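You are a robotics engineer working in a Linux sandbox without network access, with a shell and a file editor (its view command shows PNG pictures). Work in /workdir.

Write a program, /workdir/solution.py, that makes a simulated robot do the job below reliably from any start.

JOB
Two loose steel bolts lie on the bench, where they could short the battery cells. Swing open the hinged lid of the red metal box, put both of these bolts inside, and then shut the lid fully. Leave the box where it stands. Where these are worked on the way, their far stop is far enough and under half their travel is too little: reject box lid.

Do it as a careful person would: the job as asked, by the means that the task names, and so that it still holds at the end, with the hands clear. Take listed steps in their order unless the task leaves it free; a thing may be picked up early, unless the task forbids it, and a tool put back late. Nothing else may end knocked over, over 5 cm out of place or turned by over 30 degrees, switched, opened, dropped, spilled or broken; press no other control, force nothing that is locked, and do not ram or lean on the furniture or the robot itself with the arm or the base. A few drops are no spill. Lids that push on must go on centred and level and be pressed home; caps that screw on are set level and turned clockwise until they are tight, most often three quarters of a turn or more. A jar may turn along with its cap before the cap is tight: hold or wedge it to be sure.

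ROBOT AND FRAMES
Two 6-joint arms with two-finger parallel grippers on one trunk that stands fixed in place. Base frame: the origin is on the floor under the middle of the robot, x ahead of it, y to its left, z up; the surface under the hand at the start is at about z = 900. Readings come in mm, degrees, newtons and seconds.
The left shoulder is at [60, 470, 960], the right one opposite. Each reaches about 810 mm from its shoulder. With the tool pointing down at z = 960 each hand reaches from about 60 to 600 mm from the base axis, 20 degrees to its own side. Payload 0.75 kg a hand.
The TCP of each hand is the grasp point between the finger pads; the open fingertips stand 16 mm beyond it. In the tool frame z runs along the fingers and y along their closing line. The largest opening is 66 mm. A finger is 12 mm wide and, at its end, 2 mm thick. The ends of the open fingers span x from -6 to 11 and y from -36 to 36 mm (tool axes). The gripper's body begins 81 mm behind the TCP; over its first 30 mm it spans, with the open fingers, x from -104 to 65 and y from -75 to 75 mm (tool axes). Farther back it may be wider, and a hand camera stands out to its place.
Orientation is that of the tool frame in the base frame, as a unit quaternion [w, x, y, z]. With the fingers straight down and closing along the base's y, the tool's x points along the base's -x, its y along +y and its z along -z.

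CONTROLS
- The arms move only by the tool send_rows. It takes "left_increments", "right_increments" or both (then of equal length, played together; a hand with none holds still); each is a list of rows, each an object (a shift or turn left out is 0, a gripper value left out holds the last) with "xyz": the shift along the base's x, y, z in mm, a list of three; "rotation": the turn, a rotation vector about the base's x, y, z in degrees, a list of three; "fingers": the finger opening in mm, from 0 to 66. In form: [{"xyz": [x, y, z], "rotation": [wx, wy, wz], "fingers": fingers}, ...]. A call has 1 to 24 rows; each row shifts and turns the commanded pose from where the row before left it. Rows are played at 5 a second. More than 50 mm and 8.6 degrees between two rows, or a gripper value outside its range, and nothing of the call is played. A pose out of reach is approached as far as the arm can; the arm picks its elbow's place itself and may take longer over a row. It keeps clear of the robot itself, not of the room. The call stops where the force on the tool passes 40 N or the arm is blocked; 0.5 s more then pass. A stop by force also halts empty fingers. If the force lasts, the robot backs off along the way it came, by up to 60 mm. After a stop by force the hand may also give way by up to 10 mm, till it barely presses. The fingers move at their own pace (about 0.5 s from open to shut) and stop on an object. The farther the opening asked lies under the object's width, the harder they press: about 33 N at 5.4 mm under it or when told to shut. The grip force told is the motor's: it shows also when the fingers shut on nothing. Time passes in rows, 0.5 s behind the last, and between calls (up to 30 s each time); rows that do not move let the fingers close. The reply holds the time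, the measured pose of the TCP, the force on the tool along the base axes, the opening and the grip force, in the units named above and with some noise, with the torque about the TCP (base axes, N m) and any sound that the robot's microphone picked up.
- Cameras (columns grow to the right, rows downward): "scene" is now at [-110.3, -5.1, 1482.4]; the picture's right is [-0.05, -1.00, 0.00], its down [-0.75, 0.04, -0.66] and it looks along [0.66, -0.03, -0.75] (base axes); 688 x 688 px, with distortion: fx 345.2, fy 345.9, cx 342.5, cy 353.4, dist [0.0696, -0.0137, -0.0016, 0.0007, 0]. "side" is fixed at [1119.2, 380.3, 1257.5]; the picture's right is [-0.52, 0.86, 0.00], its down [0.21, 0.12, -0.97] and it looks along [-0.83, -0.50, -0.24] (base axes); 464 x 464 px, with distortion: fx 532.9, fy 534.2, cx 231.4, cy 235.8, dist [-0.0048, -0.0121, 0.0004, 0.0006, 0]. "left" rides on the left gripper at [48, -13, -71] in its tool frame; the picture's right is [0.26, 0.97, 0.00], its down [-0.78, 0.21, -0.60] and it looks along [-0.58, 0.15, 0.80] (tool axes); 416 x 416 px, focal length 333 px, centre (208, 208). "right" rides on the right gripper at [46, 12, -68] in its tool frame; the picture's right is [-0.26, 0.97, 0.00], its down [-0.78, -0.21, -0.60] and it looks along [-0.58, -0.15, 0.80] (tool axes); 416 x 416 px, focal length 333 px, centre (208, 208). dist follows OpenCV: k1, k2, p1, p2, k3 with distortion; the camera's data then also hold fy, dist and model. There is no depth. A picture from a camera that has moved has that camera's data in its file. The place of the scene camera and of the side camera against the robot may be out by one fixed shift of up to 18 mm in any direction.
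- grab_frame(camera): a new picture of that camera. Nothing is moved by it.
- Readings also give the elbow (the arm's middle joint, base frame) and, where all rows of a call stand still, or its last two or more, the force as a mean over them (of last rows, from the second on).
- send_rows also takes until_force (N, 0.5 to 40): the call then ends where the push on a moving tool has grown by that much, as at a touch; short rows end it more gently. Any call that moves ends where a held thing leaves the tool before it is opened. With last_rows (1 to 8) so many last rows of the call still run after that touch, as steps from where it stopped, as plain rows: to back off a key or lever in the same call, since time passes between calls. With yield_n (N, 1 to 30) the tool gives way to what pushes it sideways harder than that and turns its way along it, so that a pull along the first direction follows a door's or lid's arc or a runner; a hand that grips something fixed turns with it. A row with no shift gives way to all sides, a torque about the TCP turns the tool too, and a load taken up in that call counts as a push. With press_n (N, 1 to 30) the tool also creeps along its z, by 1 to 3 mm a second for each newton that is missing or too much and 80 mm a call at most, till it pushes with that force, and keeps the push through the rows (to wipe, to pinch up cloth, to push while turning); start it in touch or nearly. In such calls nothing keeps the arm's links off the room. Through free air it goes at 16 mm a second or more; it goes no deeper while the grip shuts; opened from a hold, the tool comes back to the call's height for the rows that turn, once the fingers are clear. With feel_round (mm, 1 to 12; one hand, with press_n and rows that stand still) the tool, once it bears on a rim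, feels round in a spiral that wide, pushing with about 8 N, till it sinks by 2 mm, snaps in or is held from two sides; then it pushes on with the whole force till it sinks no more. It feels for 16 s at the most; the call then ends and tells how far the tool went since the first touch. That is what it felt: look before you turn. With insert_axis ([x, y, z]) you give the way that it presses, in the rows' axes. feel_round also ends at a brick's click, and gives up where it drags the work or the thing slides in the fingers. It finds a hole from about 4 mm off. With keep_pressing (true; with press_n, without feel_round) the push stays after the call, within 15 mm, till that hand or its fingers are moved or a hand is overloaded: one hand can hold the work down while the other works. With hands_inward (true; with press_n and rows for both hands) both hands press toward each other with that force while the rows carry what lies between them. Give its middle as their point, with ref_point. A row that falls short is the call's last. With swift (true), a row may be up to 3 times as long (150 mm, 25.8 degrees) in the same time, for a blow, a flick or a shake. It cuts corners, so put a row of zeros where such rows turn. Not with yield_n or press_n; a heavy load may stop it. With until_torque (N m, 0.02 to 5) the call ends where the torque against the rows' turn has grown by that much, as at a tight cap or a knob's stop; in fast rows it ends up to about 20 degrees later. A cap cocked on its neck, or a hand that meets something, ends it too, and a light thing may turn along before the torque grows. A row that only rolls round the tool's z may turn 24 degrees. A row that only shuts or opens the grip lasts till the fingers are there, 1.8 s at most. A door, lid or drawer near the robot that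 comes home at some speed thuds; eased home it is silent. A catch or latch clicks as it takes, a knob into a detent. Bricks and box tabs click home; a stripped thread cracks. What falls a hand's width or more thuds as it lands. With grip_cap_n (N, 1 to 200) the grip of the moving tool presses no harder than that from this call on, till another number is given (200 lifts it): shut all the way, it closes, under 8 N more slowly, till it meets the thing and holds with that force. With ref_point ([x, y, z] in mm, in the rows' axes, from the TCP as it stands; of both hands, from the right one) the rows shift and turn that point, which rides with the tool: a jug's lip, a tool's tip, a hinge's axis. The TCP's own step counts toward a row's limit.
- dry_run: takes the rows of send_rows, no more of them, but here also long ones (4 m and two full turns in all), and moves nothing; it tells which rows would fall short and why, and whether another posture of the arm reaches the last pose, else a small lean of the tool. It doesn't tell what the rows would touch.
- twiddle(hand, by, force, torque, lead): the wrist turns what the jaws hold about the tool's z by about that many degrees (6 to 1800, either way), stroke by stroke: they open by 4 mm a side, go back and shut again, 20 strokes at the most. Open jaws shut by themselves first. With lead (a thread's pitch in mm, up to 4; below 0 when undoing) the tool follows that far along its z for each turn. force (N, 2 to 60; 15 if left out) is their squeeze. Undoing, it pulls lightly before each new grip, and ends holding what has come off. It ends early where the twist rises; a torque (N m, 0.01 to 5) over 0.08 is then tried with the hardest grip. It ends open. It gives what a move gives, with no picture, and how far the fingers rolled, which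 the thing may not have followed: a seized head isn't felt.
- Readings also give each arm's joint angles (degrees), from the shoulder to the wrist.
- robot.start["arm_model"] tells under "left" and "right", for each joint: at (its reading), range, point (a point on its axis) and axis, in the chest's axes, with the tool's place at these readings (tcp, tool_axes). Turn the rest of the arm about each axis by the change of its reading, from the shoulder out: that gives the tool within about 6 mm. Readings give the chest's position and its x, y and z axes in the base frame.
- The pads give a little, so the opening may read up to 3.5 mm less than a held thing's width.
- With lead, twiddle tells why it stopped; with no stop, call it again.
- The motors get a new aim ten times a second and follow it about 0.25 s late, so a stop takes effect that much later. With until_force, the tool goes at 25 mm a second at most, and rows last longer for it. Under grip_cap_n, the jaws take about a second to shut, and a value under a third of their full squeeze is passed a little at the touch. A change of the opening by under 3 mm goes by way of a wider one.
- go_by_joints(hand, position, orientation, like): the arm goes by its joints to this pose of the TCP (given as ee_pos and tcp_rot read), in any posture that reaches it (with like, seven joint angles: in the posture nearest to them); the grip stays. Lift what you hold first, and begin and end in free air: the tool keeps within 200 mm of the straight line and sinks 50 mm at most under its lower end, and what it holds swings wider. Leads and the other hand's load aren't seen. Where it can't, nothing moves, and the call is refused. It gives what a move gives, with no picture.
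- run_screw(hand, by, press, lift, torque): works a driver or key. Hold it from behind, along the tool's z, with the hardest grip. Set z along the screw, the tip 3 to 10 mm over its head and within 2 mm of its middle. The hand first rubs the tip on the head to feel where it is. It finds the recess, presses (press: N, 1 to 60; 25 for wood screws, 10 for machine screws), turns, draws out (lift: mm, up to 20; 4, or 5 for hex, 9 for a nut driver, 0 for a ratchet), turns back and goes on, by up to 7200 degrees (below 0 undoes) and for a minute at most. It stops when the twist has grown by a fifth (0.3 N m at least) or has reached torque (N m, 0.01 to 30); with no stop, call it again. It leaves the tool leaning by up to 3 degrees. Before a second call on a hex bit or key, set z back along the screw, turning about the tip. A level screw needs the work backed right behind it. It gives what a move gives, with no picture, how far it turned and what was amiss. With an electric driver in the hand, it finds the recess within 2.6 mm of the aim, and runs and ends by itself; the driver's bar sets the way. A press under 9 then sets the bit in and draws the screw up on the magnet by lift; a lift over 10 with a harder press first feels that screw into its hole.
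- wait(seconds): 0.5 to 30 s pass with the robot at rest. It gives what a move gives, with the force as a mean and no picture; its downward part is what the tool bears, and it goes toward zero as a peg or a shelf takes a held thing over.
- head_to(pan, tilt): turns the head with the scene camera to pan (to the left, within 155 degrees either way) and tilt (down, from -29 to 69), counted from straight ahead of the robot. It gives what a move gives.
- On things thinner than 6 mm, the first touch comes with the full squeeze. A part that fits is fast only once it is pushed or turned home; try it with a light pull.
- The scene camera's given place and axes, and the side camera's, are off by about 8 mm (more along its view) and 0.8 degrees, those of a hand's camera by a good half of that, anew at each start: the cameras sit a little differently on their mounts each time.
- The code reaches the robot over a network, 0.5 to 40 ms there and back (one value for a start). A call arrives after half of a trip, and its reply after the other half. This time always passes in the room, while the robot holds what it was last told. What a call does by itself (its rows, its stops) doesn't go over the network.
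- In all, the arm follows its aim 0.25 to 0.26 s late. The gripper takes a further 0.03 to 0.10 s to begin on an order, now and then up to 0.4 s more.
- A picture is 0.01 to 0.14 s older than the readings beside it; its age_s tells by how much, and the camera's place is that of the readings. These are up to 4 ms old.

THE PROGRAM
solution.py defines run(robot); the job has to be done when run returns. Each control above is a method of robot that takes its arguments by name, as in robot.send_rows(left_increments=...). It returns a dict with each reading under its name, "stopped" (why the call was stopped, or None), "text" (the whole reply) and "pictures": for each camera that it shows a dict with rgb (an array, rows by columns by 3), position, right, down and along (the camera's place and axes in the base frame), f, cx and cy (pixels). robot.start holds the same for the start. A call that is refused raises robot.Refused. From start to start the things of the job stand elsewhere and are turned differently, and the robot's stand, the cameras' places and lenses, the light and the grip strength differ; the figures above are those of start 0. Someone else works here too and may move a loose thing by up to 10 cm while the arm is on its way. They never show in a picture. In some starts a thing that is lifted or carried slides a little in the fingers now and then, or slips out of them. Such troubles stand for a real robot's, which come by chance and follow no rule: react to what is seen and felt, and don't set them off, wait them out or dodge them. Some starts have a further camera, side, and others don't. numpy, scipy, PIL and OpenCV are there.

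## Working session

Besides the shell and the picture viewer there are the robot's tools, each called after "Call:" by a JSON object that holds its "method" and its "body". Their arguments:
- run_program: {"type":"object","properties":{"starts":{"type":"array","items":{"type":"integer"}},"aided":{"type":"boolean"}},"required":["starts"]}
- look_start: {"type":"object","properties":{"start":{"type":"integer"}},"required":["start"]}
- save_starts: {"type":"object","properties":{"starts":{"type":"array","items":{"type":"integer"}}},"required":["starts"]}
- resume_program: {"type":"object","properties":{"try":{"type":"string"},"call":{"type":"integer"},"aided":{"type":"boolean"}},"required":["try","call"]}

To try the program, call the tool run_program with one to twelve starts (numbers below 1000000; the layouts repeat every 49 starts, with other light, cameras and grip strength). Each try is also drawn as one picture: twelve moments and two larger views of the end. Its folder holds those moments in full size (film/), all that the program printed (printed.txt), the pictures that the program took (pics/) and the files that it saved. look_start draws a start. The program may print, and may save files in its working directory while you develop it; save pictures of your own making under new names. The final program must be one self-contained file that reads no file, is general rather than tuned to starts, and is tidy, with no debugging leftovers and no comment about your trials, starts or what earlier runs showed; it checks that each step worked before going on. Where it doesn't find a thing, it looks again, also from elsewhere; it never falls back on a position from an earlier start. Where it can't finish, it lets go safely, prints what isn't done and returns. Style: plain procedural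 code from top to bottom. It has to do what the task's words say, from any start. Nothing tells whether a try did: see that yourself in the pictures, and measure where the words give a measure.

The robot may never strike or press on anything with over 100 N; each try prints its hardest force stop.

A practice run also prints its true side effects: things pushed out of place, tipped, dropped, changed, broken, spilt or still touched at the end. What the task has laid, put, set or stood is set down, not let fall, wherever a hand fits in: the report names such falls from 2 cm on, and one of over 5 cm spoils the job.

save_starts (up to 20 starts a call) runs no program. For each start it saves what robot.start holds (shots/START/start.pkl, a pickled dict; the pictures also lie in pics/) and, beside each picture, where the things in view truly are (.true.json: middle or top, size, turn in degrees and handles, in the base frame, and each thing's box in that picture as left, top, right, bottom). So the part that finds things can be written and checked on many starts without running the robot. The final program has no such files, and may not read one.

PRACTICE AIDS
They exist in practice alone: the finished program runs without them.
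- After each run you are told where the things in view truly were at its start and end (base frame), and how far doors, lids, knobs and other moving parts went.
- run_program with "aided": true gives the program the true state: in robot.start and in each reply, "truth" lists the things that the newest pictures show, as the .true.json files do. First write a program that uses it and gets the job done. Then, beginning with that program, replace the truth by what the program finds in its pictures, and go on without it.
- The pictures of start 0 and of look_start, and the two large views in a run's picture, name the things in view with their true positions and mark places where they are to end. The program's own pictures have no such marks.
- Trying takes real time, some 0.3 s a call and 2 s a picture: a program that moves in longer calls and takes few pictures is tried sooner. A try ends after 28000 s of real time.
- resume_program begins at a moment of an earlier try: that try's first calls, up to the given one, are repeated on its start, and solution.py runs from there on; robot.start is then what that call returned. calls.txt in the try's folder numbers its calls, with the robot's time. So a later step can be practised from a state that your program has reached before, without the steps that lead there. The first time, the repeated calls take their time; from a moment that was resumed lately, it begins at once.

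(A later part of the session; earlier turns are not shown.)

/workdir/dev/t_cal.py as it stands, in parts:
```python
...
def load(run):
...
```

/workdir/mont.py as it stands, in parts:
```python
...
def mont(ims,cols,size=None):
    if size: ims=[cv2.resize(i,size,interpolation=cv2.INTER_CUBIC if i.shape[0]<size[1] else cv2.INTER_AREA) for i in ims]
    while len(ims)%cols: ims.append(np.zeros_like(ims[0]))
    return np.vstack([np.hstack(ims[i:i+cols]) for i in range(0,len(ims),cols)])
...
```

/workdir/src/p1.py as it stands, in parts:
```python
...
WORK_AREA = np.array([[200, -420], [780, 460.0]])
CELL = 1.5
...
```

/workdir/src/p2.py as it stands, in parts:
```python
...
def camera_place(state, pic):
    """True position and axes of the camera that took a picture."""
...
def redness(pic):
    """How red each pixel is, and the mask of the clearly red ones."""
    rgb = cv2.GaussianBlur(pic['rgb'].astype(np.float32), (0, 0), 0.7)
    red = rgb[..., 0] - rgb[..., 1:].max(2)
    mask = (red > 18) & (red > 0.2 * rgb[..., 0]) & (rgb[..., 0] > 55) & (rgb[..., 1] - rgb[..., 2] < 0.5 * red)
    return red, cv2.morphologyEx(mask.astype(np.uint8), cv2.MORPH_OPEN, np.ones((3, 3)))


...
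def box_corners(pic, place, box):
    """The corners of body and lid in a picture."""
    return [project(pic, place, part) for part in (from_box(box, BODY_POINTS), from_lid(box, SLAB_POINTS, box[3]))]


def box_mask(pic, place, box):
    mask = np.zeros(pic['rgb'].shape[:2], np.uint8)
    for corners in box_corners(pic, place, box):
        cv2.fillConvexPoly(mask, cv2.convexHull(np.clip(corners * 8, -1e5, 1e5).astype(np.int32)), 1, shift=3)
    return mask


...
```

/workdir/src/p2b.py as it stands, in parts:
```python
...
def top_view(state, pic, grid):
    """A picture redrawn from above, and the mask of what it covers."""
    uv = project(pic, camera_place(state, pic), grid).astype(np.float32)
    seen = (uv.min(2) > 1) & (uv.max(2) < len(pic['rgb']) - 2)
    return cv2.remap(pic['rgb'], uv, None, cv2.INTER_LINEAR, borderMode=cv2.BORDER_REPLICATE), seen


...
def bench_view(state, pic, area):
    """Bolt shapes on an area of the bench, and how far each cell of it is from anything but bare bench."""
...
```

```bash
cd /workdir && grep -vE "^(left|right|chest|head|time|plan_pick|plan_lid|plan_stow)" runs/009_start9/detail.txt | cut -c1-215 | sed -n 22,125p
```

```text
bolts scene [(0.94, [554, 243, 84]), (0.92, [422, 3, 138]), (0.76, [266, -21, 114]), (0.72, [263, 42, 252])] lid-0 olt[561, 248, 909]-102 box[646, 51, 930]131 olt[428, 3, 909]-42
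  41 t107.2 l n17 p[ 549  104 1083] err[1.1 -1.1 -1.1] q[ 44  28  58 -28  59 -96] F[-16  14  -7] w66.3 g0.0 lid-0 olt[561, 248, 909]-102 box[646, 51, 930]131 olt[428, 3, 909]-42
fit left q0.91 box [645.4 48.8 130.7 -0.1] err [0.0 0.2 -0.2 0.0 -0.8 -5.0 0.1 -0.9 1.3 -0.3 -0.1 0.2] lid-0 olt[561, 248, 909]-102 box[646, 51, 930]131 olt[428, 3, 909]-42
  44 t112.3 l n16 p[ 637   84 1044] err[1.0 2.8 -0.8] q[ 37  36  61 -28  25  -6] F[ 3 -2  5] w31.1 g0.0 lid-0 olt[561, 248, 909]-102 box[646, 51, 930]131 olt[428, 3, 909]-42
  45 t113.9 l n5 p[ 656   74 1015] err[0.5 2.0 -0.5] q[ 36  42  53 -25  26  -9] F[-22  16  -3] w31.1 g0.1 lid-0 olt[561, 248, 909]-102 box[646, 51, 930]131 olt[428, 3, 909]-42
  46 t115.8 l n7 p[667  68 995] err[0.8 0.9 0.8] q[ 36  47  47 -23  28 -12] F[-20  16  -2] w31.1 g0.1 lid-0 olt[561, 248, 909]-102 box[646, 51, 930]131 olt[428, 3, 909]-42
  47 t117.7 l n5 p[668  68 995] err[1.3 0.9 1.2] q[ 36  48  47 -23  29 -12] F[-2 -1  4] w7.5 g21.7 lid-0 olt[561, 248, 909]-102 box[647, 51, 930]130 olt[428, 3, 909]-42
  50 t130.7 l n57 p[ 563  -23 1040] err[-2.0 -2.6 4.1] q[ 54  44  56 -80  40  22] F[-1  2  6] w7.5 g20.9 lid103 olt[561, 248, 909]-102 box[643, 49, 930]131 olt[428, 3, 909]-42
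  51 t132.3 l n5 p[ 563  -23 1036] err[-1.3 -2.2 -0.5] q[ 54  44  56 -81  41  23] F[ 2 -3  6] w28.4 g0.1 lid105 olt[561, 248, 909]-102 box[643, 49, 930]131 olt[428, 3, 909]-42
  52 t135.0 l n10 p[ 530   -8 1075] err[0.8 -0.1 -2.2] q[ 56  35  66 -84  42  28] F[ 15 -20  -1] w28.4 g0.1 lid105 olt[561, 248, 909]-102 box[643, 48, 930]131 olt[428, 3, 909]-42
  53 t140.2 l n21 p[ 299  470 1163] err[-1.3 1.2 1.1] q[  0 -20  91   0 108   0] F[11 -2  7] w28.4 g0.1 lid105 olt[561, 248, 909]-102 box[643, 48, 930]131 olt[428, 3, 909]-42
fit scene q0.99 box [642.6 45.9 131.7 105.0] err [-3.5 15.8 4.2 -0.1 0.2 0.4] lid105 olt[561, 248, 909]-102 box[643, 48, 930]131 olt[428, 3, 909]-42
bolts scene [(0.94, [554, 243, 78]), (0.93, [425, 3, 138]), (0.77, [266, -21, 114]), (0.77, [263, 33, 108])] lid105 olt[561, 248, 909]-102 box[643, 48, 930]131 olt[428, 3, 909]-42
fit scene q0.99 box [642.7 45.9 131.7 105.0] err [-3.4 16.0 5.1 -0.1 0.2 0.4] lid105 olt[561, 248, 909]-102 box[643, 48, 930]131 olt[428, 3, 909]-42
bolts scene [(0.93, [554, 243, 78]), (0.93, [425, 3, 138]), (0.78, [263, 33, 108]), (0.75, [266, -21, 114])] lid105 olt[561, 248, 909]-102 box[643, 48, 930]131 olt[428, 3, 909]-42
  56 t147.4 l n24 p[ 567  104 1124] err[0.7 -1.3 0.3] q[ 32  30  45  11  63 145] F[-17  12  -8] w64.5 g0.0 lid105 olt[561, 248, 909]-102 box[643, 48, 930]131 olt[428, 3, 909]-42
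fit left q0.94 box [641.8 46.7 131.1 105.0] err [0.0 0.2 -0.2 0.0 -0.9 -4.9 -0.2 -0.9 1.6 -0.3 -0.0 0.2] lid105 olt[561, 248, 909]-102 box[643, 48, 930]131 olt[428, 3, 909]-42
inside left [(0.23, [638, 115, 132])] lid105 olt[561, 248, 909]-102 box[643, 48, 930]131 olt[428, 3, 909]-42
  59 t167.2 l n15 p[ 251   57 1014] err[-0.9 0.1 -1.1] q[ 65   4  98  -1  55 164] F[ 0 -1  7] w64.5 g0.0 lid105 olt[561, 248, 909]-102 box[643, 48, 930]131 olt[428, 3, 909]-42
bolts left [(0.7, [273, 127, 300]), (0.4, [276, 100, 306]), (0.33, [285, -2, 72]), (0.29, [204, -17, 294])] lid105 olt[561, 248, 909]-102 box[643, 48, 930]131 olt[428, 3, 909]-42
  62 t173.2 l n20 p[ 265   38 1018] err[-0.7 0.4 1.8] q[59 25 64 13 93 54] F[-8 11 -3] w64.5 g0.1 lid105 olt[561, 248, 909]-102 box[643, 48, 930]131 olt[428, 3, 909]-42
bolts left [(0.21, [222, 16, 54]), (0.19, [279, 37, 300]), (0.05, [285, 1, 300]), (0.04, [225, 118, 240])] lid105 olt[561, 248, 909]-102 box[643, 48, 930]131 olt[428, 3, 909]-42
  65 t178.6 l n18 p[ 301  467 1164] err[0.8 -2.1 2.0] q[  0 -20  90   0 109   0] F[12 -2  9] w64.5 g0.1 lid105 olt[561, 248, 909]-102 box[643, 48, 930]131 olt[428, 3, 909]-42
fit scene q0.99 box [641.9 46.5 131.4 105.0] err [-3.8 17.3 6.4 -0.1 0.3 0.3] lid105 olt[561, 248, 909]-102 box[643, 48, 930]131 olt[428, 3, 909]-42
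bolts scene [(0.94, [554, 246, 258]), (0.91, [425, 3, 138]), (0.77, [266, -18, 114]), (0.75, [263, 33, 108])] lid105 olt[561, 248, 909]-102 box[643, 48, 930]131 olt[428, 3, 909]-42
  67 t185.2 l n24 p[ 567  104 1120] err[2.1 -3.7 -3.1] q[ 32  30  46  11  62 148] F[-20  14 -10] w64.5 g0.1 lid105 olt[561, 248, 909]-102 box[643, 48, 930]131 olt[428, 3, 909]-42
fit left q0.93 box [641.8 46.7 131.1 105.0] err [0.0 0.3 -0.1 0.0 -0.9 -4.8 -0.3 -0.9 1.7 -0.3 0.0 0.2] lid105 olt[561, 248, 909]-102 box[643, 48, 930]131 olt[428, 3, 909]-42
inside left [(0.24, [638, 115, 132])] lid105 olt[561, 248, 909]-102 box[643, 48, 930]131 olt[428, 3, 909]-42
  71 t211.8 l n40 p[ 538  244 1002] err[1.1 -1.7 -7.6] q[  31   30   60  -15   83 -114] F[10 -6  5] w64.5 g0.2 lid105 olt[561, 248, 909]-102 box[643, 48, 930]131 olt[428, 3, 909]-42
bolts left [(0.89, [558, 247, 84]), (0.22, [570, 259, 84]), (0.01, [609, 136, 66]), (-0.05, [561, 211, 120])] lid105 olt[561, 248, 909]-102 box[643, 48, 930]131 olt[428, 3, 909]-42
  74 t217.3 l n11 p[559 248 988] err[-0.1 0.9 -0.5] q[ 14  32  62  30  78 -81] F[-10   2   0] w49.5 g0.0 lid105 olt[561, 248, 909]-102 box[643, 48, 930]131 olt[428, 3, 909]-42
  75 t219.7 l n9 p[559 247 931] err[0.1 0.6 -0.2] q[ 14  38  62  30  78 -80] F[-15   4   0] w49.5 g0.0 lid105 olt[561, 248, 909]-102 box[643, 48, 930]131 olt[428, 3, 909]-42
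  76 t221.2 l n5 p[559 247 920] err[0.9 0.1 5.4] q[ 14  40  62  30  78 -81] F[-20   6   4] w49.3 g0.0 lid105 olt[561, 248, 909]-102 box[643, 48, 930]131 olt[428, 3, 909]-42
  77 t222.9 l n5 p[561 248 919] err[3.3 1.0 5.7] q[ 13  40  62  30  78 -81] F[-11   4   4] w10.6 g1.1 lid105 olt[562, 248, 909]-98 box[643, 48, 930]131 olt[428, 3, 909]-42
  78 t224.6 l n5 p[561 248 919] err[2.9 0.8 5.9] q[ 13  40  62  30  78 -81] F[-11   3   5] w8.5 g26.9 lid105 olt[561, 248, 909]-94t3 box[643, 48, 930]131 olt[428, 3, 909]-42
  79 t227.3 l n11 p[560 248 985] err[0.4 1.7 -3.2] q[ 14  33  62  30  78 -80] F[12 -3 -3] w8.5 g27.7 lid105 olt[561, 248, 975]-94t9 box[643, 48, 930]131 olt[428, 3, 909]-42
  81 t237.5 l n35 p[ 619   71 1050] err[1.0 -0.9 5.7] q[ 30  44  37  25  55 136] F[ 5 -2  6] w8.5 g26.8 lid105 olt[625, 63, 1046]62t78 box[643, 48, 930]131 olt[428, 3, 909]-42
  82 t239.7 l n8 p[625  63 985] err[0.2 -0.6 0.1] q[ 30  51  35  24  56 136] F[-23  14  -4] w8.5 g27.0 lid105 olt[632, 56, 982]76t74 box[643, 48, 930]131 olt[428, 3, 909]-42
  83 t242.2 l n10 p[627  61 949] err[-0.0 0.4 4.4] q[ 30  55  33  24  56 137] F[-18  11   0] w8.5 g27.0 lid105 olt[634, 54, 946]84t72 box[643, 48, 930]131 olt[428, 3, 909]-42
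  84 t243.4 l n3 p[627  59 949] err[-0.5 -1.5 4.3] q[ 30  55  33  25  56 136] F[-23  13   0] w8.5 g27.1 lid105 olt[633, 52, 945]84t72 box[643, 48, 930]131 olt[428, 3, 909]-42
  85 t244.5 l n3 p[627  58 949] err[-0.1 -2.3 3.6] q[ 30  56  32  25  56 137] F[-22  13   2] w8.5 g26.6 lid105 olt[634, 51, 945]85t72 box[643, 48, 930]131 olt[428, 3, 909]-42
  86 t245.6 l n3 p[628  58 949] err[0.5 -2.5 4.1] q[ 30  55  33  25  55 136] F[ 30 -18   6] w8.5 g26.5 lid105 olt[634, 51, 945]82t72 box[643, 48, 930]131 olt[428, 3, 909]-42
  87 t247.3 l n5 p[630  61 951] err[2.5 0.3 6.1] q[ 30  55  33  24  55 136] F[ 8 -4 -1] w28.0 g0.0 lid105 olt[647, 25, 911]95t60 box[637, 49, 930]133 olt[428, 3, 909]-42
  88 t250.6 l n14 p[ 619   72 1036] err[1.4 0.2 -7.9] q[ 30  44  39  25  54 135] F[ 31 -16   6] w28.3 g0.0 lid105 olt[647, 25, 911]95t60 box[637, 49, 930]133 olt[428, 3, 909]-42
  89 t255.9 l n23 p[ 298  469 1162] err[-1.5 -0.1 0.2] q[  0 -20  91   0 109   0] F[11 -2  8] w28.3 g0.0 lid105 olt[647, 25, 911]95t60 box[637, 49, 930]133 olt[428, 3, 909]-42
fit scene q0.99 box [640.3 46.9 132.5 105.0] err [-3.1 18.3 7.3 -0.1 0.4 0.2] lid105 olt[647, 25, 911]95t60 box[637, 49, 930]133 olt[428, 3, 909]-42
bolts scene [(0.91, [425, 3, 138]), (0.78, [266, -18, 114]), (0.74, [263, 33, 108]), (0.7, [263, -249, 102])] lid105 olt[647, 25, 911]95t60 box[637, 49, 930]133 olt[428, 3, 909]-42
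  91 t262.6 l n24 p[ 560  103 1120] err[0.1 -0.1 -2.2] q[ 33  28  50   9  60 145] F[-19  13  -9] w64.2 g0.1 lid105 olt[647, 25, 911]95t60 box[637, 49, 930]133 olt[428, 3, 909]-42
fit left q0.95 box [636.4 47.0 132.9 105.0] err [-0.0 0.3 -0.1 0.0 -0.9 -4.8 -0.4 -0.9 1.8 -0.3 0.0 0.2] lid105 olt[647, 25, 911]95t60 box[637, 49, 930]133 olt[428, 3, 909]-42
inside left [(0.86, [644, 22, 282]), (0.2, [629, 115, 132])] lid105 olt[647, 25, 911]95t60 box[637, 49, 930]133 olt[428, 3, 909]-42
  96 t290.5 l n50 p[ 409   21 1011] err[0.6 0.6 -2.9] q[  54   29   60   -8   71 -165] F[-12  19  -7] w64.2 g0.1 lid105 olt[647, 25, 911]95t60 box[637, 49, 930]133 olt[428, 3, 909]-42
bolts left [(0.94, [426, 4, 138]), (0.1, [417, 22, 276]), (0.02, [453, 1, 198]), (-0.1, [402, 10, 6])] lid105 olt[647, 25, 911]95t60 box[637, 49, 930]133 olt[428, 3, 909]-42
  99 t293.4 l n5 p[425   3 984] err[0.6 -1.9 -2.2] q[  52   33   60   -3   64 -163] F[-6  7  0] w47.6 g0.1 lid105 olt[647, 25, 911]95t60 box[637, 49, 930]133 olt[428, 3, 909]-42
  100 t295.7 l n9 p[426   3 925] err[1.5 -2.3 -4.0] q[  52   39   59   -3   64 -163] F[-15  18  -4] w47.6 g0.0 lid105 olt[647, 25, 911]95t60 box[637, 49, 930]133 olt[428, 3, 909]-42
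  101 t296.8 l n3 p[427   2 928] err[2.8 -2.9 -0.5] q[  52   39   59   -3   64 -163] F[ 16 -21   1] w47.6 g0.2 lid105 olt[647, 25, 911]95t60 box[637, 49, 930]133 olt[428, 3, 909]-42
  102 t297.9 l n3 p[428   4 932] err[3.1 -1.7 2.9] q[  52   38   60   -3   64 -163] F[ 16 -22   2] w47.6 g0.1 lid105 olt[647, 25, 911]95t60 box[637, 49, 930]133 olt[428, 3, 909]-42
  103 t299.0 l n3 p[426   2 933] err[1.7 -2.8 3.9] q[  52   38   60   -3   64 -163] F[ 16 -22   2] w47.6 g0.1 lid105 olt[647, 25, 911]95t60 box[637, 49, 930]133 olt[428, 3, 909]-42
  104 t300.6 l n5 p[425   4 917] err[1.6 -2.2 5.9] q[  52   39   60   -3   64 -163] F[-2  1  6] w47.6 g0.1 lid105 olt[647, 25, 911]95t60 box[637, 49, 930]133 olt[428, 3, 909]-42
  105 t302.2 l n5 p[427   5 917] err[3.2 -0.9 6.1] q[  52   39   60   -3   64 -163] F[-4  6  3] w8.6 g8.9 lid105 olt[647, 25, 911]95t60 box[637, 49, 930]133 olt[430, 5, 909]-44t3
  106 t308.6 l n5 p[427   5 917] err[3.5 -1.2 5.7] q[  52   39   60   -3   64 -163] F[-3  4  5] w8.6 g9.3 lid105 olt[647, 25, 911]95t60 box[637, 49, 930]133 olt[430, 5, 909]-44t3
!! STOP 107 send_rows stopped in row 11 (left hand): the held thing left the tool; the commanded pose is now the measured one
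stopped in row 11 (left hand): the held thing left the tool; the commanded pose is now the measured one
  108 t312.6 l n11 p[426   4 987] err[0.9 -0.7 0.8] q[  52   32   60   -4   64 -163] F[ 2 -2  0] w0.0 g21.1 lid105 olt[647, 25, 911]95t60 box[637, 49, 930]133 olt[459, -2, 909]-18
  109 t314.4 l n5 p[426   4 987] err[0.4 -0.1 -0.4] q[  52   32   60   -4   63 -163] F[ 10 -14   3] w27.9 g0.1 lid105 olt[647, 25, 911]95t60 box[637, 49, 930]133 olt[459, -2, 909]-18
  112 t325.9 l n26 p[ 298  470 1164] err[-1.8 0.5 2.2] q[  0 -20  91   0 109   0] F[10 -2  8] w27.9 g0.0 lid105 olt[647, 25, 911]95t60 box[637, 49, 930]133 olt[459, -2, 909]-18
fit scene q0.99 box [636.3 47.1 133.3 105.0] err [-3.8 17.9 7.2 -0.1 0.4 0.2] lid105 olt[647, 25, 911]95t60 box[637, 49, 930]133 olt[459, -2, 909]-18
bolts scene [(0.79, [263, 33, 108]), (0.78, [452, 0, 162]), (0.73, [266, -18, 114]), (0.71, [266, -246, 78])] lid105 olt[647, 25, 911]95t60 box[637, 49, 930]133 olt[459, -2, 909]-18
  115 t333.2 l n25 p[ 565  103 1123] err[2.2 0.4 -2.3] q[ 33  30  44   8  64 153] F[-20  15 -10] w66.3 g0.1 lid105 olt[647, 25, 911]95t60 box[637, 49, 930]133 olt[459, -2, 909]-18
fit left q0.94 box [636.0 47.1 133.1 105.0] err [-0.0 0.3 -0.1 0.1 -0.9 -4.8 -0.4 -1.0 1.8 -0.3 0.0 0.2] lid105 olt[647, 25, 911]95t60 box[637, 49, 930]133 olt[459, -2, 909]-18
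inside left [(0.83, [644, 22, 282]), (0.26, [629, 115, 138])] lid105 olt[647, 25, 911]95t60 box[637, 49, 930]133 olt[459, -2, 909]-18
  118 t350.1 l n18 p[ 266    1 1008] err[-1.1 -1.7 2.4] q[60 25 67 16 80 59] F[ 3 -3  6] w66.3 g0.1 lid105 olt[647, 25, 911]95t60 box[637, 49, 930]133 olt[459, -2, 909]-18
bolts left [(0.27, [279, 1, 300]), (0.16, [222, -8, 66]), (-0.08, [279, 16, 132]), (-0.15, [294, -56, 270])] lid105 olt[647, 25, 911]95t60 box[637, 49, 930]133 olt[459, -2, 909]-18
  122 t357.5 l n24 p[ 241   -4 1007] err[-0.7 -0.3 1.6] q[ 76  26  67 -21  83 -82] F[-3 16 -4] w66.3 g0.1 lid105 olt[647, 25, 911]95t60 box[637, 49, 930]133 olt[459, -2, 909]-18
bolts left [(0.7, [210, -89, 66]), (0.57, [207, -53, 72]), (0.5, [291, 19, 276]), (0.45, [288, -77, 288])] lid105 olt[647, 25, 911]95t60 box[637, 49, 930]133 olt[459, -2, 909]-18
  126 t366.9 l n19 p[ 299  468 1164] err[-0.2 -0.8 2.4] q[  0 -20  90   0 109   0] F[11 -2  9] w66.3 g0.1 lid105 olt[647, 25, 911]95t60 box[637, 49, 930]133 olt[459, -2, 909]-18
fit scene q0.98 box [636.0 47.2 133.3 105.0] err [-3.8 18.2 7.5 -0.1 0.4 0.2] lid105 olt[647, 25, 911]95t60 box[637, 49, 930]133 olt[459, -2, 909]-18
bolts scene [(0.8, [263, 33, 108]), (0.78, [452, 0, 162]), (0.72, [263, -18, 114]), (0.71, [266, -249, 78])] lid105 olt[647, 25, 911]95t60 box[637, 49, 930]133 olt[459, -2, 909]-18
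  129 t374.4 l n25 p[ 566  103 1116] err[-0.9 -1.7 -0.7] q[ 33  30  47  10  62 152] F[-5  3  0] w66.3 g0.0 lid105 olt[647, 25, 911]95t60 box[637, 49, 930]133 olt[459, -2, 909]-18
fit left q0.80 box [636.5 47.3 133.0 105.0] err [-0.1 0.3 -0.1 0.1 -1.0 -4.9 -0.6 -1.1 1.8 -0.3 0.0 0.2] lid105 olt[647, 25, 911]95t60 box[637, 49, 930]133 olt[459, -2, 909]-18
inside left [(0.84, [645, 22, 282]), (0.24, [630, 115, 132])] lid105 olt[647, 25, 911]95t60 box[637, 49, 930]133 olt[459, -2, 909]-18
  134 t393.6 l n48 p[ 423   19 1005] err[-3.5 -0.3 -1.2] q[  55   30   62  -15   66 -146] F[-4  4  1] w66.3 g0.0 lid105 olt[647, 25, 911]95t60 box[637, 49, 930]133 olt[459, -2, 909]-18
bolts left [(0.89, [456, 1, 348]), (0.19, [459, -11, 348]), (-0.05, [486, 7, 42]), (-0.06, [444, 22, 96])] lid105 olt[647, 25, 911]95t60 box[637, 49, 930]133 olt[459, -2, 909]-18
  137 t396.7 l n6 p[445   3 990] err[-0.1 -0.6 0.6] q[  55   32   62  -19   58 -126] F[ 2 -1  6] w45.9 g0.0 lid105 olt[647, 25, 911]95t60 box[637, 49, 930]133 olt[459, -2, 909]-18
  138 t399.0 l n9 p[445   0 934] err[-1.4 -3.4 4.0] q[  55   38   62  -18   58 -126] F[-6  5  1] w45.9 g0.1 lid105 olt[647, 25, 911]95t60 box[637, 49, 930]133 olt[459, -2, 909]-18
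  139 t400.1 l n3 p[447   6 927] err[0.6 2.7 -2.9] q[  55   38   63  -19   58 -126] F[-6  8  0] w45.9 g0.1 lid105 olt[647, 25, 911]95t60 box[637, 49, 930]133 olt[459, -2, 909]-18
  140 t401.2 l n3 p[445   5 928] err[-0.6 1.4 -1.6] q[  55   38   63  -18   58 -126] F[-12  20  -3] w45.9 g0.0 lid105 olt[647, 25, 911]95t60 box[637, 49, 930]133 olt[459, -2, 909]-18
  141 t402.7 l n5 p[444   3 918] err[-1.6 -1.1 6.5] q[  55   39   62  -18   58 -127] F[-15  21   2] w46.2 g0.8 lid105 olt[647, 25, 911]95t60 box[637, 49, 930]133 olt[459, -2, 909]-18
  142 t404.8 l n5 p[446   3 917] err[0.6 -1.6 6.3] q[  55   40   62  -18   58 -127] F[-4  4  7] w9.8 g1.2 lid105 olt[647, 25, 911]95t60 box[637, 49, 930]133 olt[460, 0, 909]-16
  143 t406.5 l n5 p[447   2 917] err[1.3 -2.3 6.8] q[  55   40   62  -18   58 -127] F[-1  1  7] w8.5 g27.4 lid105 olt[647, 25, 911]95t60 box[637, 49, 930]133 olt[460, -1, 909]-16
  144 t409.2 l n11 p[442   5 984] err[-2.2 0.8 -5.3] q[  55   33   62  -18   59 -127] F[  8 -10  -4] w8.5 g27.0 lid105 olt[647, 25, 911]95t60 box[637, 49, 930]133 olt[457, 1, 977]-16t5
  146 t419.5 l n25 p[ 596   84 1069] err[-1.9 -0.6 2.4] q[ 29  38  45  29  57 -32] F[-19  10  -6] w8.5 g27.6 lid105 olt[647, 25, 911]95t60 box[637, 49, 930]133 olt[600, 81, 1054]118t77
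  147 t421.9 l n9 p[ 610   68 1002] err[-1.3 0.5 1.6] q[ 29  47  39  28  57 -31] F[-27  15  -7] w8.5 g27.2 lid105 olt[647, 25, 911]95t60 box[637, 49, 930]133 olt[612, 66, 986]125t73
  148 t424.8 l n12 p[615  60 954] err[-1.1 1.3 0.1] q[ 30  53  36  27  57 -30] F[-19  12  -1] w8.5 g27.2 lid105 olt[647, 25, 911]95t60 box[637, 49, 930]133 olt[617, 58, 940]128t70
  149 t426.5 l n5 p[615  60 955] err[-0.9 1.2 0.8] q[ 30  53  36  27  57 -30] F[-17  10   0] w28.6 g0.0 lid105 olt[647, 25, 911]95t60 box[637, 49, 930]133 olt[625, 35, 919]153t14
  150 t430.2 l n16 p[ 599   85 1067] err[0.7 -0.1 -0.2] q[ 28  38  44  29  57 -33] F[ 28 -16   6] w28.6 g0.0 lid105 olt[647, 25, 911]95t60 box[637, 49, 930]133 olt[625, 35, 919]153t14
  151 t434.6 l n19 p[ 298  468 1164] err[-1.6 -0.8 1.7] q[  0 -20  91   0 109   0] F[11 -2  8] w28.6 g0.0 lid105 olt[647, 25, 911]95t60 box[637, 49, 930]133 olt[625, 35, 919]153t14
fit scene q0.98 box [636.5 47.3 133.2 105.0] err [-3.5 18.6 7.8 -0.1 0.4 0.2] lid105 olt[647, 25, 911]95t60 box[637, 49, 930]133 olt[625, 35, 919]153t14
bolts scene [(0.79, [263, 33, 108]), (0.73, [266, -21, 114]), (0.7, [266, -252, 78]), (0.66, [269, 162, 252])] lid105 olt[647, 25, 911]95t60 box[637, 49, 930]133 olt[625, 35, 919]153t14
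  154 t442.0 l n25 p[ 561   98 1121] err[-1.4 -2.4 1.0] q[ 34  30  45   6  63 156] F[-15  11  -7] w65.9 g0.1 lid105 olt[647, 25, 911]95t60 box[637, 49, 930]133 olt[625, 35, 919]153t14
fit left q0.96 box [636.4 47.8 133.1 105.0] err [-0.1 0.3 -0.1 0.1 -1.0 -4.9 -0.6 -1.1 1.8 -0.3 0.0 0.2] lid105 olt[647, 25, 911]95t60 box[637, 49, 930]133 olt[625, 35, 919]153t14
inside left [(0.88, [629, 29, 330]), (0.35, [644, 29, 276]), (0.27, [629, 116, 132]), (0.08, [653, -1, 270])] lid105 olt[647, 25, 911]95t60 box[637, 49, 930]133 olt[625, 35, 919]153t14
  157 t446.1 l n10 p[ 563  122 1122] err[-0.8 -0.9 -0.1] q[ 27  29  48  26  66 110] F[ 17 -10   3] w65.9 g0.1 lid105 olt[647, 25, 911]95t60 box[637, 49, 930]133 olt[625, 35, 919]153t14
fit left q0.93 box [636.6 47.7 133.0 105.0] err [-0.1 0.2 -0.1 0.1 -0.9 -4.9 -0.6 -1.2 1.7 -0.3 0.0 0.2] lid105 olt[647, 25, 911]95t60 box[637, 49, 930]133 olt[625, 35, 919]153t14
inside left [(0.89, [630, 29, 330]), (0.35, [645, 29, 276]), (0.11, [633, 113, 138]), (0.11, [654, -1, 90])] lid105 olt[647, 25, 911]95t60 box[637, 49, 930]133 olt[625, 35, 919]153t14
```

```bash
cd /workdir && cat dev/t_scene.py; cat mont.py; cat dev/layouts.py; ls shots/9 shots/9/pics; ls runs | wc -l; ls runs
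```

```text
exec(''.join(open(f).read() for f in ['src/p1.py','src/p2.py','src/p2b.py','dev/layouts.py']))
import time,sys
np.set_printoptions(suppress=True,linewidth=220,formatter={'float':lambda x:f'{x:.0f}'})
for s in range(int(sys.argv[1]),49,2):
    box,bolts=layout(s); pic=dict(pickle.load(open(f'shots/{s}/start.pkl','rb'))['pictures']['scene'],name='scene'); t=time.time()
    st=np.zeros(34); b,m,red,mask=guess_box(st,pic); st[30:]=b
    st,cov,g,z=fit_outline(st,np.diag(SPREAD**2),pic,red_outline(pic,red,mask))
    ev=[handle_evidence(pic,red,camera_place(st,pic),st[30:]+[0,0,k,0]) for k in (0,180)]
    if ev[1]>ev[0]: st[32]+=180
    d=st[30:]-box; d[2]=(d[2]+180)%360-180
    F,free=bench_view(st,pic,WORK_AREA); out=[]
    for sc,f in F[:4]:
        e=min((f-o-[*d[:2],0] for o in bolts),key=lambda e:norm(e[:2])); e[2]=(e[2]+90)%180-90
        out.append(f'{sc:.2f}'+(f'+{norm(e[:2]):.0f}/{abs(e[2]):.0f}' if norm(e[:2])<30 else f'{f[:2]}'))
    print(s,f'{m:.2f} {g:.2f} {abs(ev[0]-ev[1]):.2f}',d,*out,f'{time.time()-t:.0f}s')
import sys,cv2,numpy as np
def mont(ims,cols,size=None):
    if size: ims=[cv2.resize(i,size,interpolation=cv2.INTER_CUBIC if i.shape[0]<size[1] else cv2.INTER_AREA) for i in ims]
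    while len(ims)%cols: ims.append(np.zeros_like(ims[0]))
    return np.vstack([np.hstack(ims[i:i+cols]) for i in range(0,len(ims),cols)])
if __name__=='__main__':
    out,cols,s=sys.argv[1],int(sys.argv[2]),int(sys.argv[3])
    ims=[]
    for f in sys.argv[4:]:
        im=cv2.resize(cv2.imread(f),(s,s),interpolation=cv2.INTER_CUBIC)
        cv2.putText(im,f[-28:],(3,12),0,0.4,(0,255,255),1); ims.append(im)
    cv2.imwrite(out,mont(ims,cols))
import json,pickle
def layout(s):
    T=[]
    for c in ('scene','side','left','right'):
        try: d=json.load(open(f'shots/{s}/pics/000_{c}.true.json'))
        except FileNotFoundError: continue
        for t in (d if isinstance(d,list) else d['things']):
            if not any(t['name']==o['name'] and t['centre']==o['centre'] for o in T): T.append(t)
    N={t['name']:t for t in T}; ax=N['reject box lid']['axis']
    return np.array([*N['reject box']['centre'][:2],atan(-ax[1],-ax[0]),0.]),[np.array([*t['centre'][:2],t['yaw']],float) for t in T if t['name']=='bolt']
shots/9:
pics
start.pkl

shots/9/pics:
000_left.json
000_left.png
000_left.true.json
000_right.json
000_right.png
000_right.true.json
000_scene.json
000_scene.png
000_scene.true.json
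000_side.json
000_side.png
000_side.true.json
17
004_start1
005_start33
006_start12
006_start24
006_start42
007_start2
007_start35
007_start47
007_start48
008_start1
008_start30
009_start3
009_start34
009_start44
009_start45
009_start7
009_start9
```

View /workdir/shots/9/pics/000_scene.png

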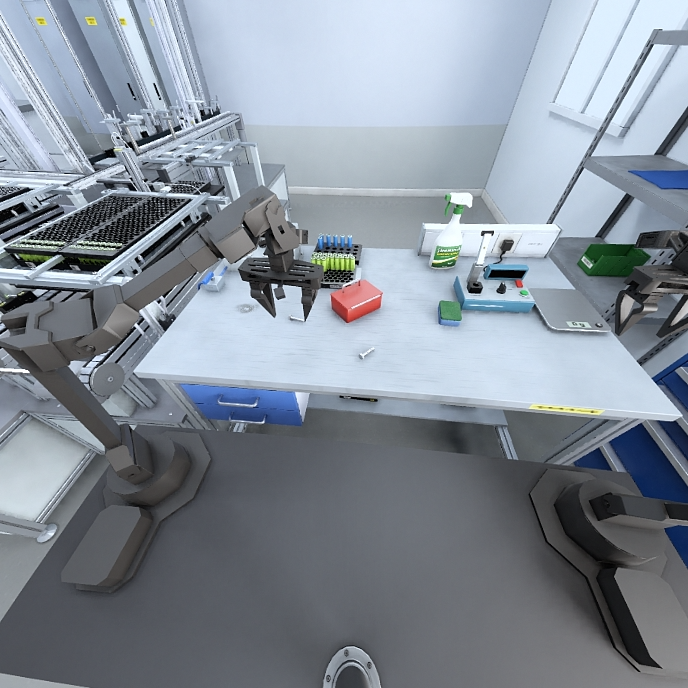

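```bash
cd /workdir && cat > dev/v_top.py <<'EOF'
exec(''.join(open(f).read() for f in ['src/p1.py','src/p2.py','src/p2b.py','dev/layouts.py']))
import sys
from mont import mont
keep={}
_bs=bolt_shapes
def bolt_shapes(odd,around,grid):
    keep.update(odd=odd.copy(),around=around.copy(),grid=grid); return _bs(odd,around,grid)
ims=[]
for arg in sys.argv[1:]:
    r,n=arg.split(':'); P=pickle.load(open(f'runs/{r}/log.pkl','rb'))[1]
    p=min((p for p in P if p['pic']['name']=='scene'),key=lambda p:abs(p['n']-int(n)))
    st=p.get('after',p['state']); F,_=bench_view(st,p['pic'],WORK_AREA)
    rgb=top_view(st,p['pic'],keep['grid'])[0][...,::-1].copy()
    o=np.uint8(np.clip(np.dstack([keep['odd'],keep['odd'],keep['around']]),0,1)*255).copy()
    for sc,b in F:
        c=((b[:2]-WORK_AREA[0])/CELL).astype(int); cv2.putText(o,f'{sc:.2f}',(int(c[0]),int(c[1])),0,0.4,(0,255,0),1)
    ims+=[rgb,o]
cv2.imwrite('my/top.png',mont(ims,4))
EOF
python3 dev/v_top.py 009_start9:54 009_start34:60 009_start7:38 009_start45:38
```

```text
(no output)
```

View /workdir/my/top.png

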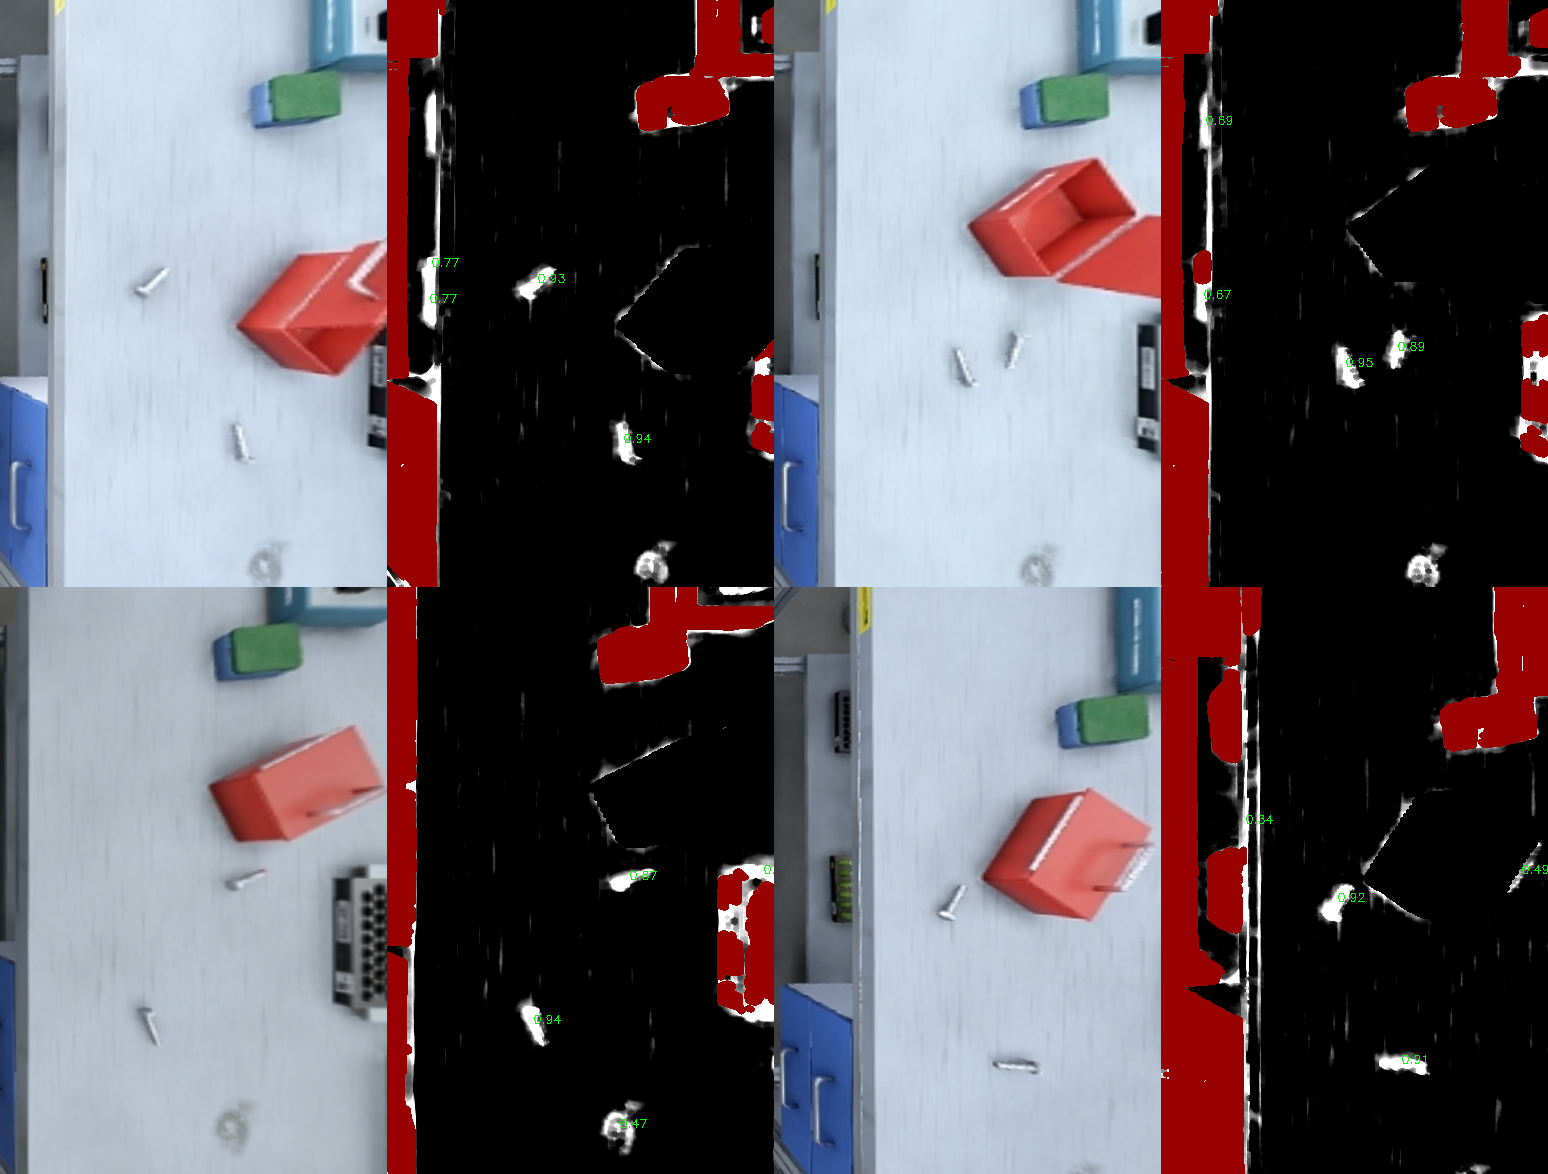

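```bash
cd /workdir && grep -vE "^(left|right|chest|head|time|plan_pick|plan_lid|plan_stow|stopped)" runs/009_start44/detail.txt | cut -c1-215 | sed -n 30,50p; cat > dev/v_fit.py <<'EOF'
exec(''.join(open(f).read() for f in ['src/p1.py','src/p2.py','src/p2b.py','dev/layouts.py']))
import sys
from mont import mont
ims=[]
for arg in sys.argv[1:]:
    r,n=arg.split(':'); P=pickle.load(open(f'runs/{r}/log.pkl','rb'))[1]
    p=min(P,key=lambda p:abs(p['n']-int(n))); pic=p['pic']
    im=cv2.resize(pic['rgb'][...,::-1],None,fx=3,fy=3,interpolation=cv2.INTER_CUBIC)
    for st,col in ((p['state'],(255,0,0)),(p.get('after',p['state']),(0,255,0))):
        for c in box_corners(pic,camera_place(st,pic),st[30:]):
            cv2.polylines(im,[cv2.convexHull(np.int32(c*3+1))],True,col,1)
    if pic['name']=='scene':
        u=np.int32(c.mean(0)*3); im=im[max(u[1]-250,0):u[1]+350,max(u[0]-300,0):u[0]+300]
    cv2.putText(im,f"{r}:{p['n']}",(5,25),0,0.8,(0,255,255),2)
    ims.append(im)
cv2.imwrite('my/fit.png',mont(ims,min(3,len(ims)),(500,500)))
EOF
python3 dev/v_fit.py 009_start44:60 009_start44:200
```

```text
  53 t148.4 l n5 p[ 657   21 1032] err[1.1 0.5 -1.0] q[ 26  64  34 113  48  -2] F[-17   7   4] w28.5 g0.2 lid105 olt[509, 143, 909]-101 box[578, -53, 930]-43 olt[303, 188, 909]-83
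  54 t151.4 l n12 p[ 641   50 1046] err[0.3 -4.8 -13.8] q[ 24  54  51 118  54 -12] F[ 29 -16  -9] w29.0 g1.4 lid101 olt[509, 143, 909]-101 box[580, -45, 930]-39 olt[303, 188, 909]-83
!! STOP 55 send_rows stopped in row 5 (left hand): the force on the tool passed its limit at 40 N (the readings are from after the stop); the commanded pose is now the measured one
stops so far: 1, the hardest at 40 N
  56 t153.9 l n20 p[ 620   65 1058] err[323.4 -398.4 -96.7] q[ 22  49  54 107  59 -11] F[16 -6 -1] w28.2 g0.0 lid10 olt[509, 143, 909]-101 box[597, -2, 930]-35 olt[303, 188, 909]-83
  58 t163.8 l n44 p[ 301  474 1163] err[0.1 0.8 1.6] q[  0 -20  90   0 109   0] F[11 -2  7] w28.2 g0.0 lid-0 olt[509, 143, 909]-101 box[597, -2, 930]-35 olt[303, 188, 909]-83
fit scene q0.33 box [579.8 -0.2 81.0 -0.0] err [-2.3 -11.8 3.3 -0.3 -0.2 -0.2] lid-0 olt[509, 143, 909]-101 box[597, -2, 930]-35 olt[303, 188, 909]-83
!! badfit 59 scene 0.33
fit scene q0.35 box [579.4 -0.1 80.9 -0.0] err [-2.4 -11.9 3.4 -0.3 -0.2 -0.2] lid-0 olt[509, 143, 909]-101 box[597, -2, 930]-35 olt[303, 188, 909]-83
!! badfit 60 scene 0.35
fit scene q0.34 box [579.9 -0.2 80.9 -0.0] err [-2.3 -11.9 3.5 -0.3 -0.2 -0.2] lid-0 olt[509, 143, 909]-101 box[597, -2, 930]-35 olt[303, 188, 909]-83
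!! badfit 61 scene 0.34
fit scene q0.33 box [579.8 -0.2 81.1 -0.0] err [-2.0 -11.8 2.9 -0.3 -0.2 -0.2] lid-0 olt[509, 143, 909]-101 box[597, -2, 930]-35 olt[303, 188, 909]-83
!! badfit 62 scene 0.33
fit scene q0.35 box [579.7 -0.1 81.0 -0.0] err [-2.2 -11.8 3.3 -0.3 -0.2 -0.2] lid-0 olt[509, 143, 909]-101 box[597, -2, 930]-35 olt[303, 188, 909]-83
!! badfit 63 scene 0.35
```

View /workdir/my/fit.png

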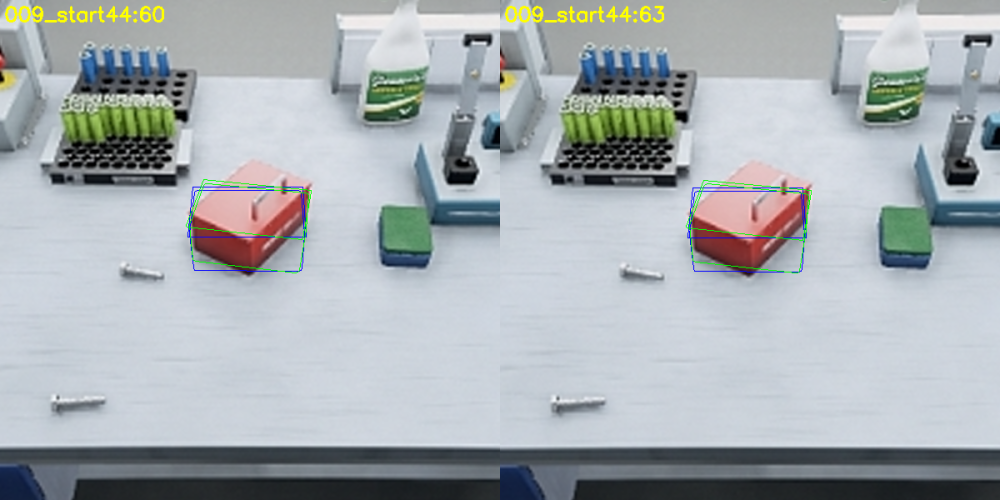

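```bash
cd /workdir && cat > dev/v_red.py <<'EOF'
exec(''.join(open(f).read() for f in ['src/p1.py','src/p2.py','src/p2b.py','dev/layouts.py']))
import sys,glob
from mont import mont
np.set_printoptions(suppress=True,linewidth=220,precision=2)
res=[]
for f in sorted(glob.glob('runs/00[89]*/log.pkl')):
    for p in pickle.load(open(f,'rb'))[1]:
        if 'after' not in p: continue
        pic=p['pic']; st=p['after'].copy()
        if '44' in f and p['n']>58: st[30:]=[599,-2,-35,0]
        m=cv2.erode(box_mask(pic,camera_place(st,pic),st[30:]),np.ones((5,5)))>0
        red,mask=redness(pic)
        res.append((mask[m].mean(),f,p['n'],pic,m,red,mask))
res.sort(key=lambda r:r[0]); ims=[]; seen=set()
for r in res:
    if (r[1],r[3]['name']) in seen or len(ims)>=12: continue
    seen.add((r[1],r[3]['name']))
    pic,m,red,mask=r[3:]; rgb=pic['rgb']
    print(round(r[0],2),r[1],r[2],pic['name'],'lost median',np.median(rgb[m&(mask==0)],0),'white',np.median(rgb[rgb[...,1]>np.percentile(rgb[...,1],70)],0))
    ys,xs=np.where(m); sl=np.s_[max(ys.min()-15,0):ys.max()+15,max(xs.min()-15,0):xs.max()+15]
    ims+=[rgb[sl][...,::-1],np.dstack([mask[sl]*255]*3)]
cv2.imwrite('my/red.png',mont(ims,6,(250,250)))
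EOF
python3 dev/v_red.py
```

```text
0.49 runs/008_start1/log.pkl 37 right lost median [143. 149. 153.] white [178. 191. 198.]
0.5 runs/008_start30/log.pkl 45 right lost median [150. 165. 174.] white [194. 217. 234.]
0.55 runs/009_start44/log.pkl 43 left lost median [206. 217. 225.] white [219. 232. 240.]
0.58 runs/009_start9/log.pkl 43 left lost median [170. 181. 194.] white [181. 195. 207.]
0.62 runs/009_start34/log.pkl 46 right lost median [201. 213. 231.] white [200. 213. 230.]
0.68 runs/009_start44/log.pkl 4 scene lost median [227. 188. 188.] white [203. 210. 219.]
```

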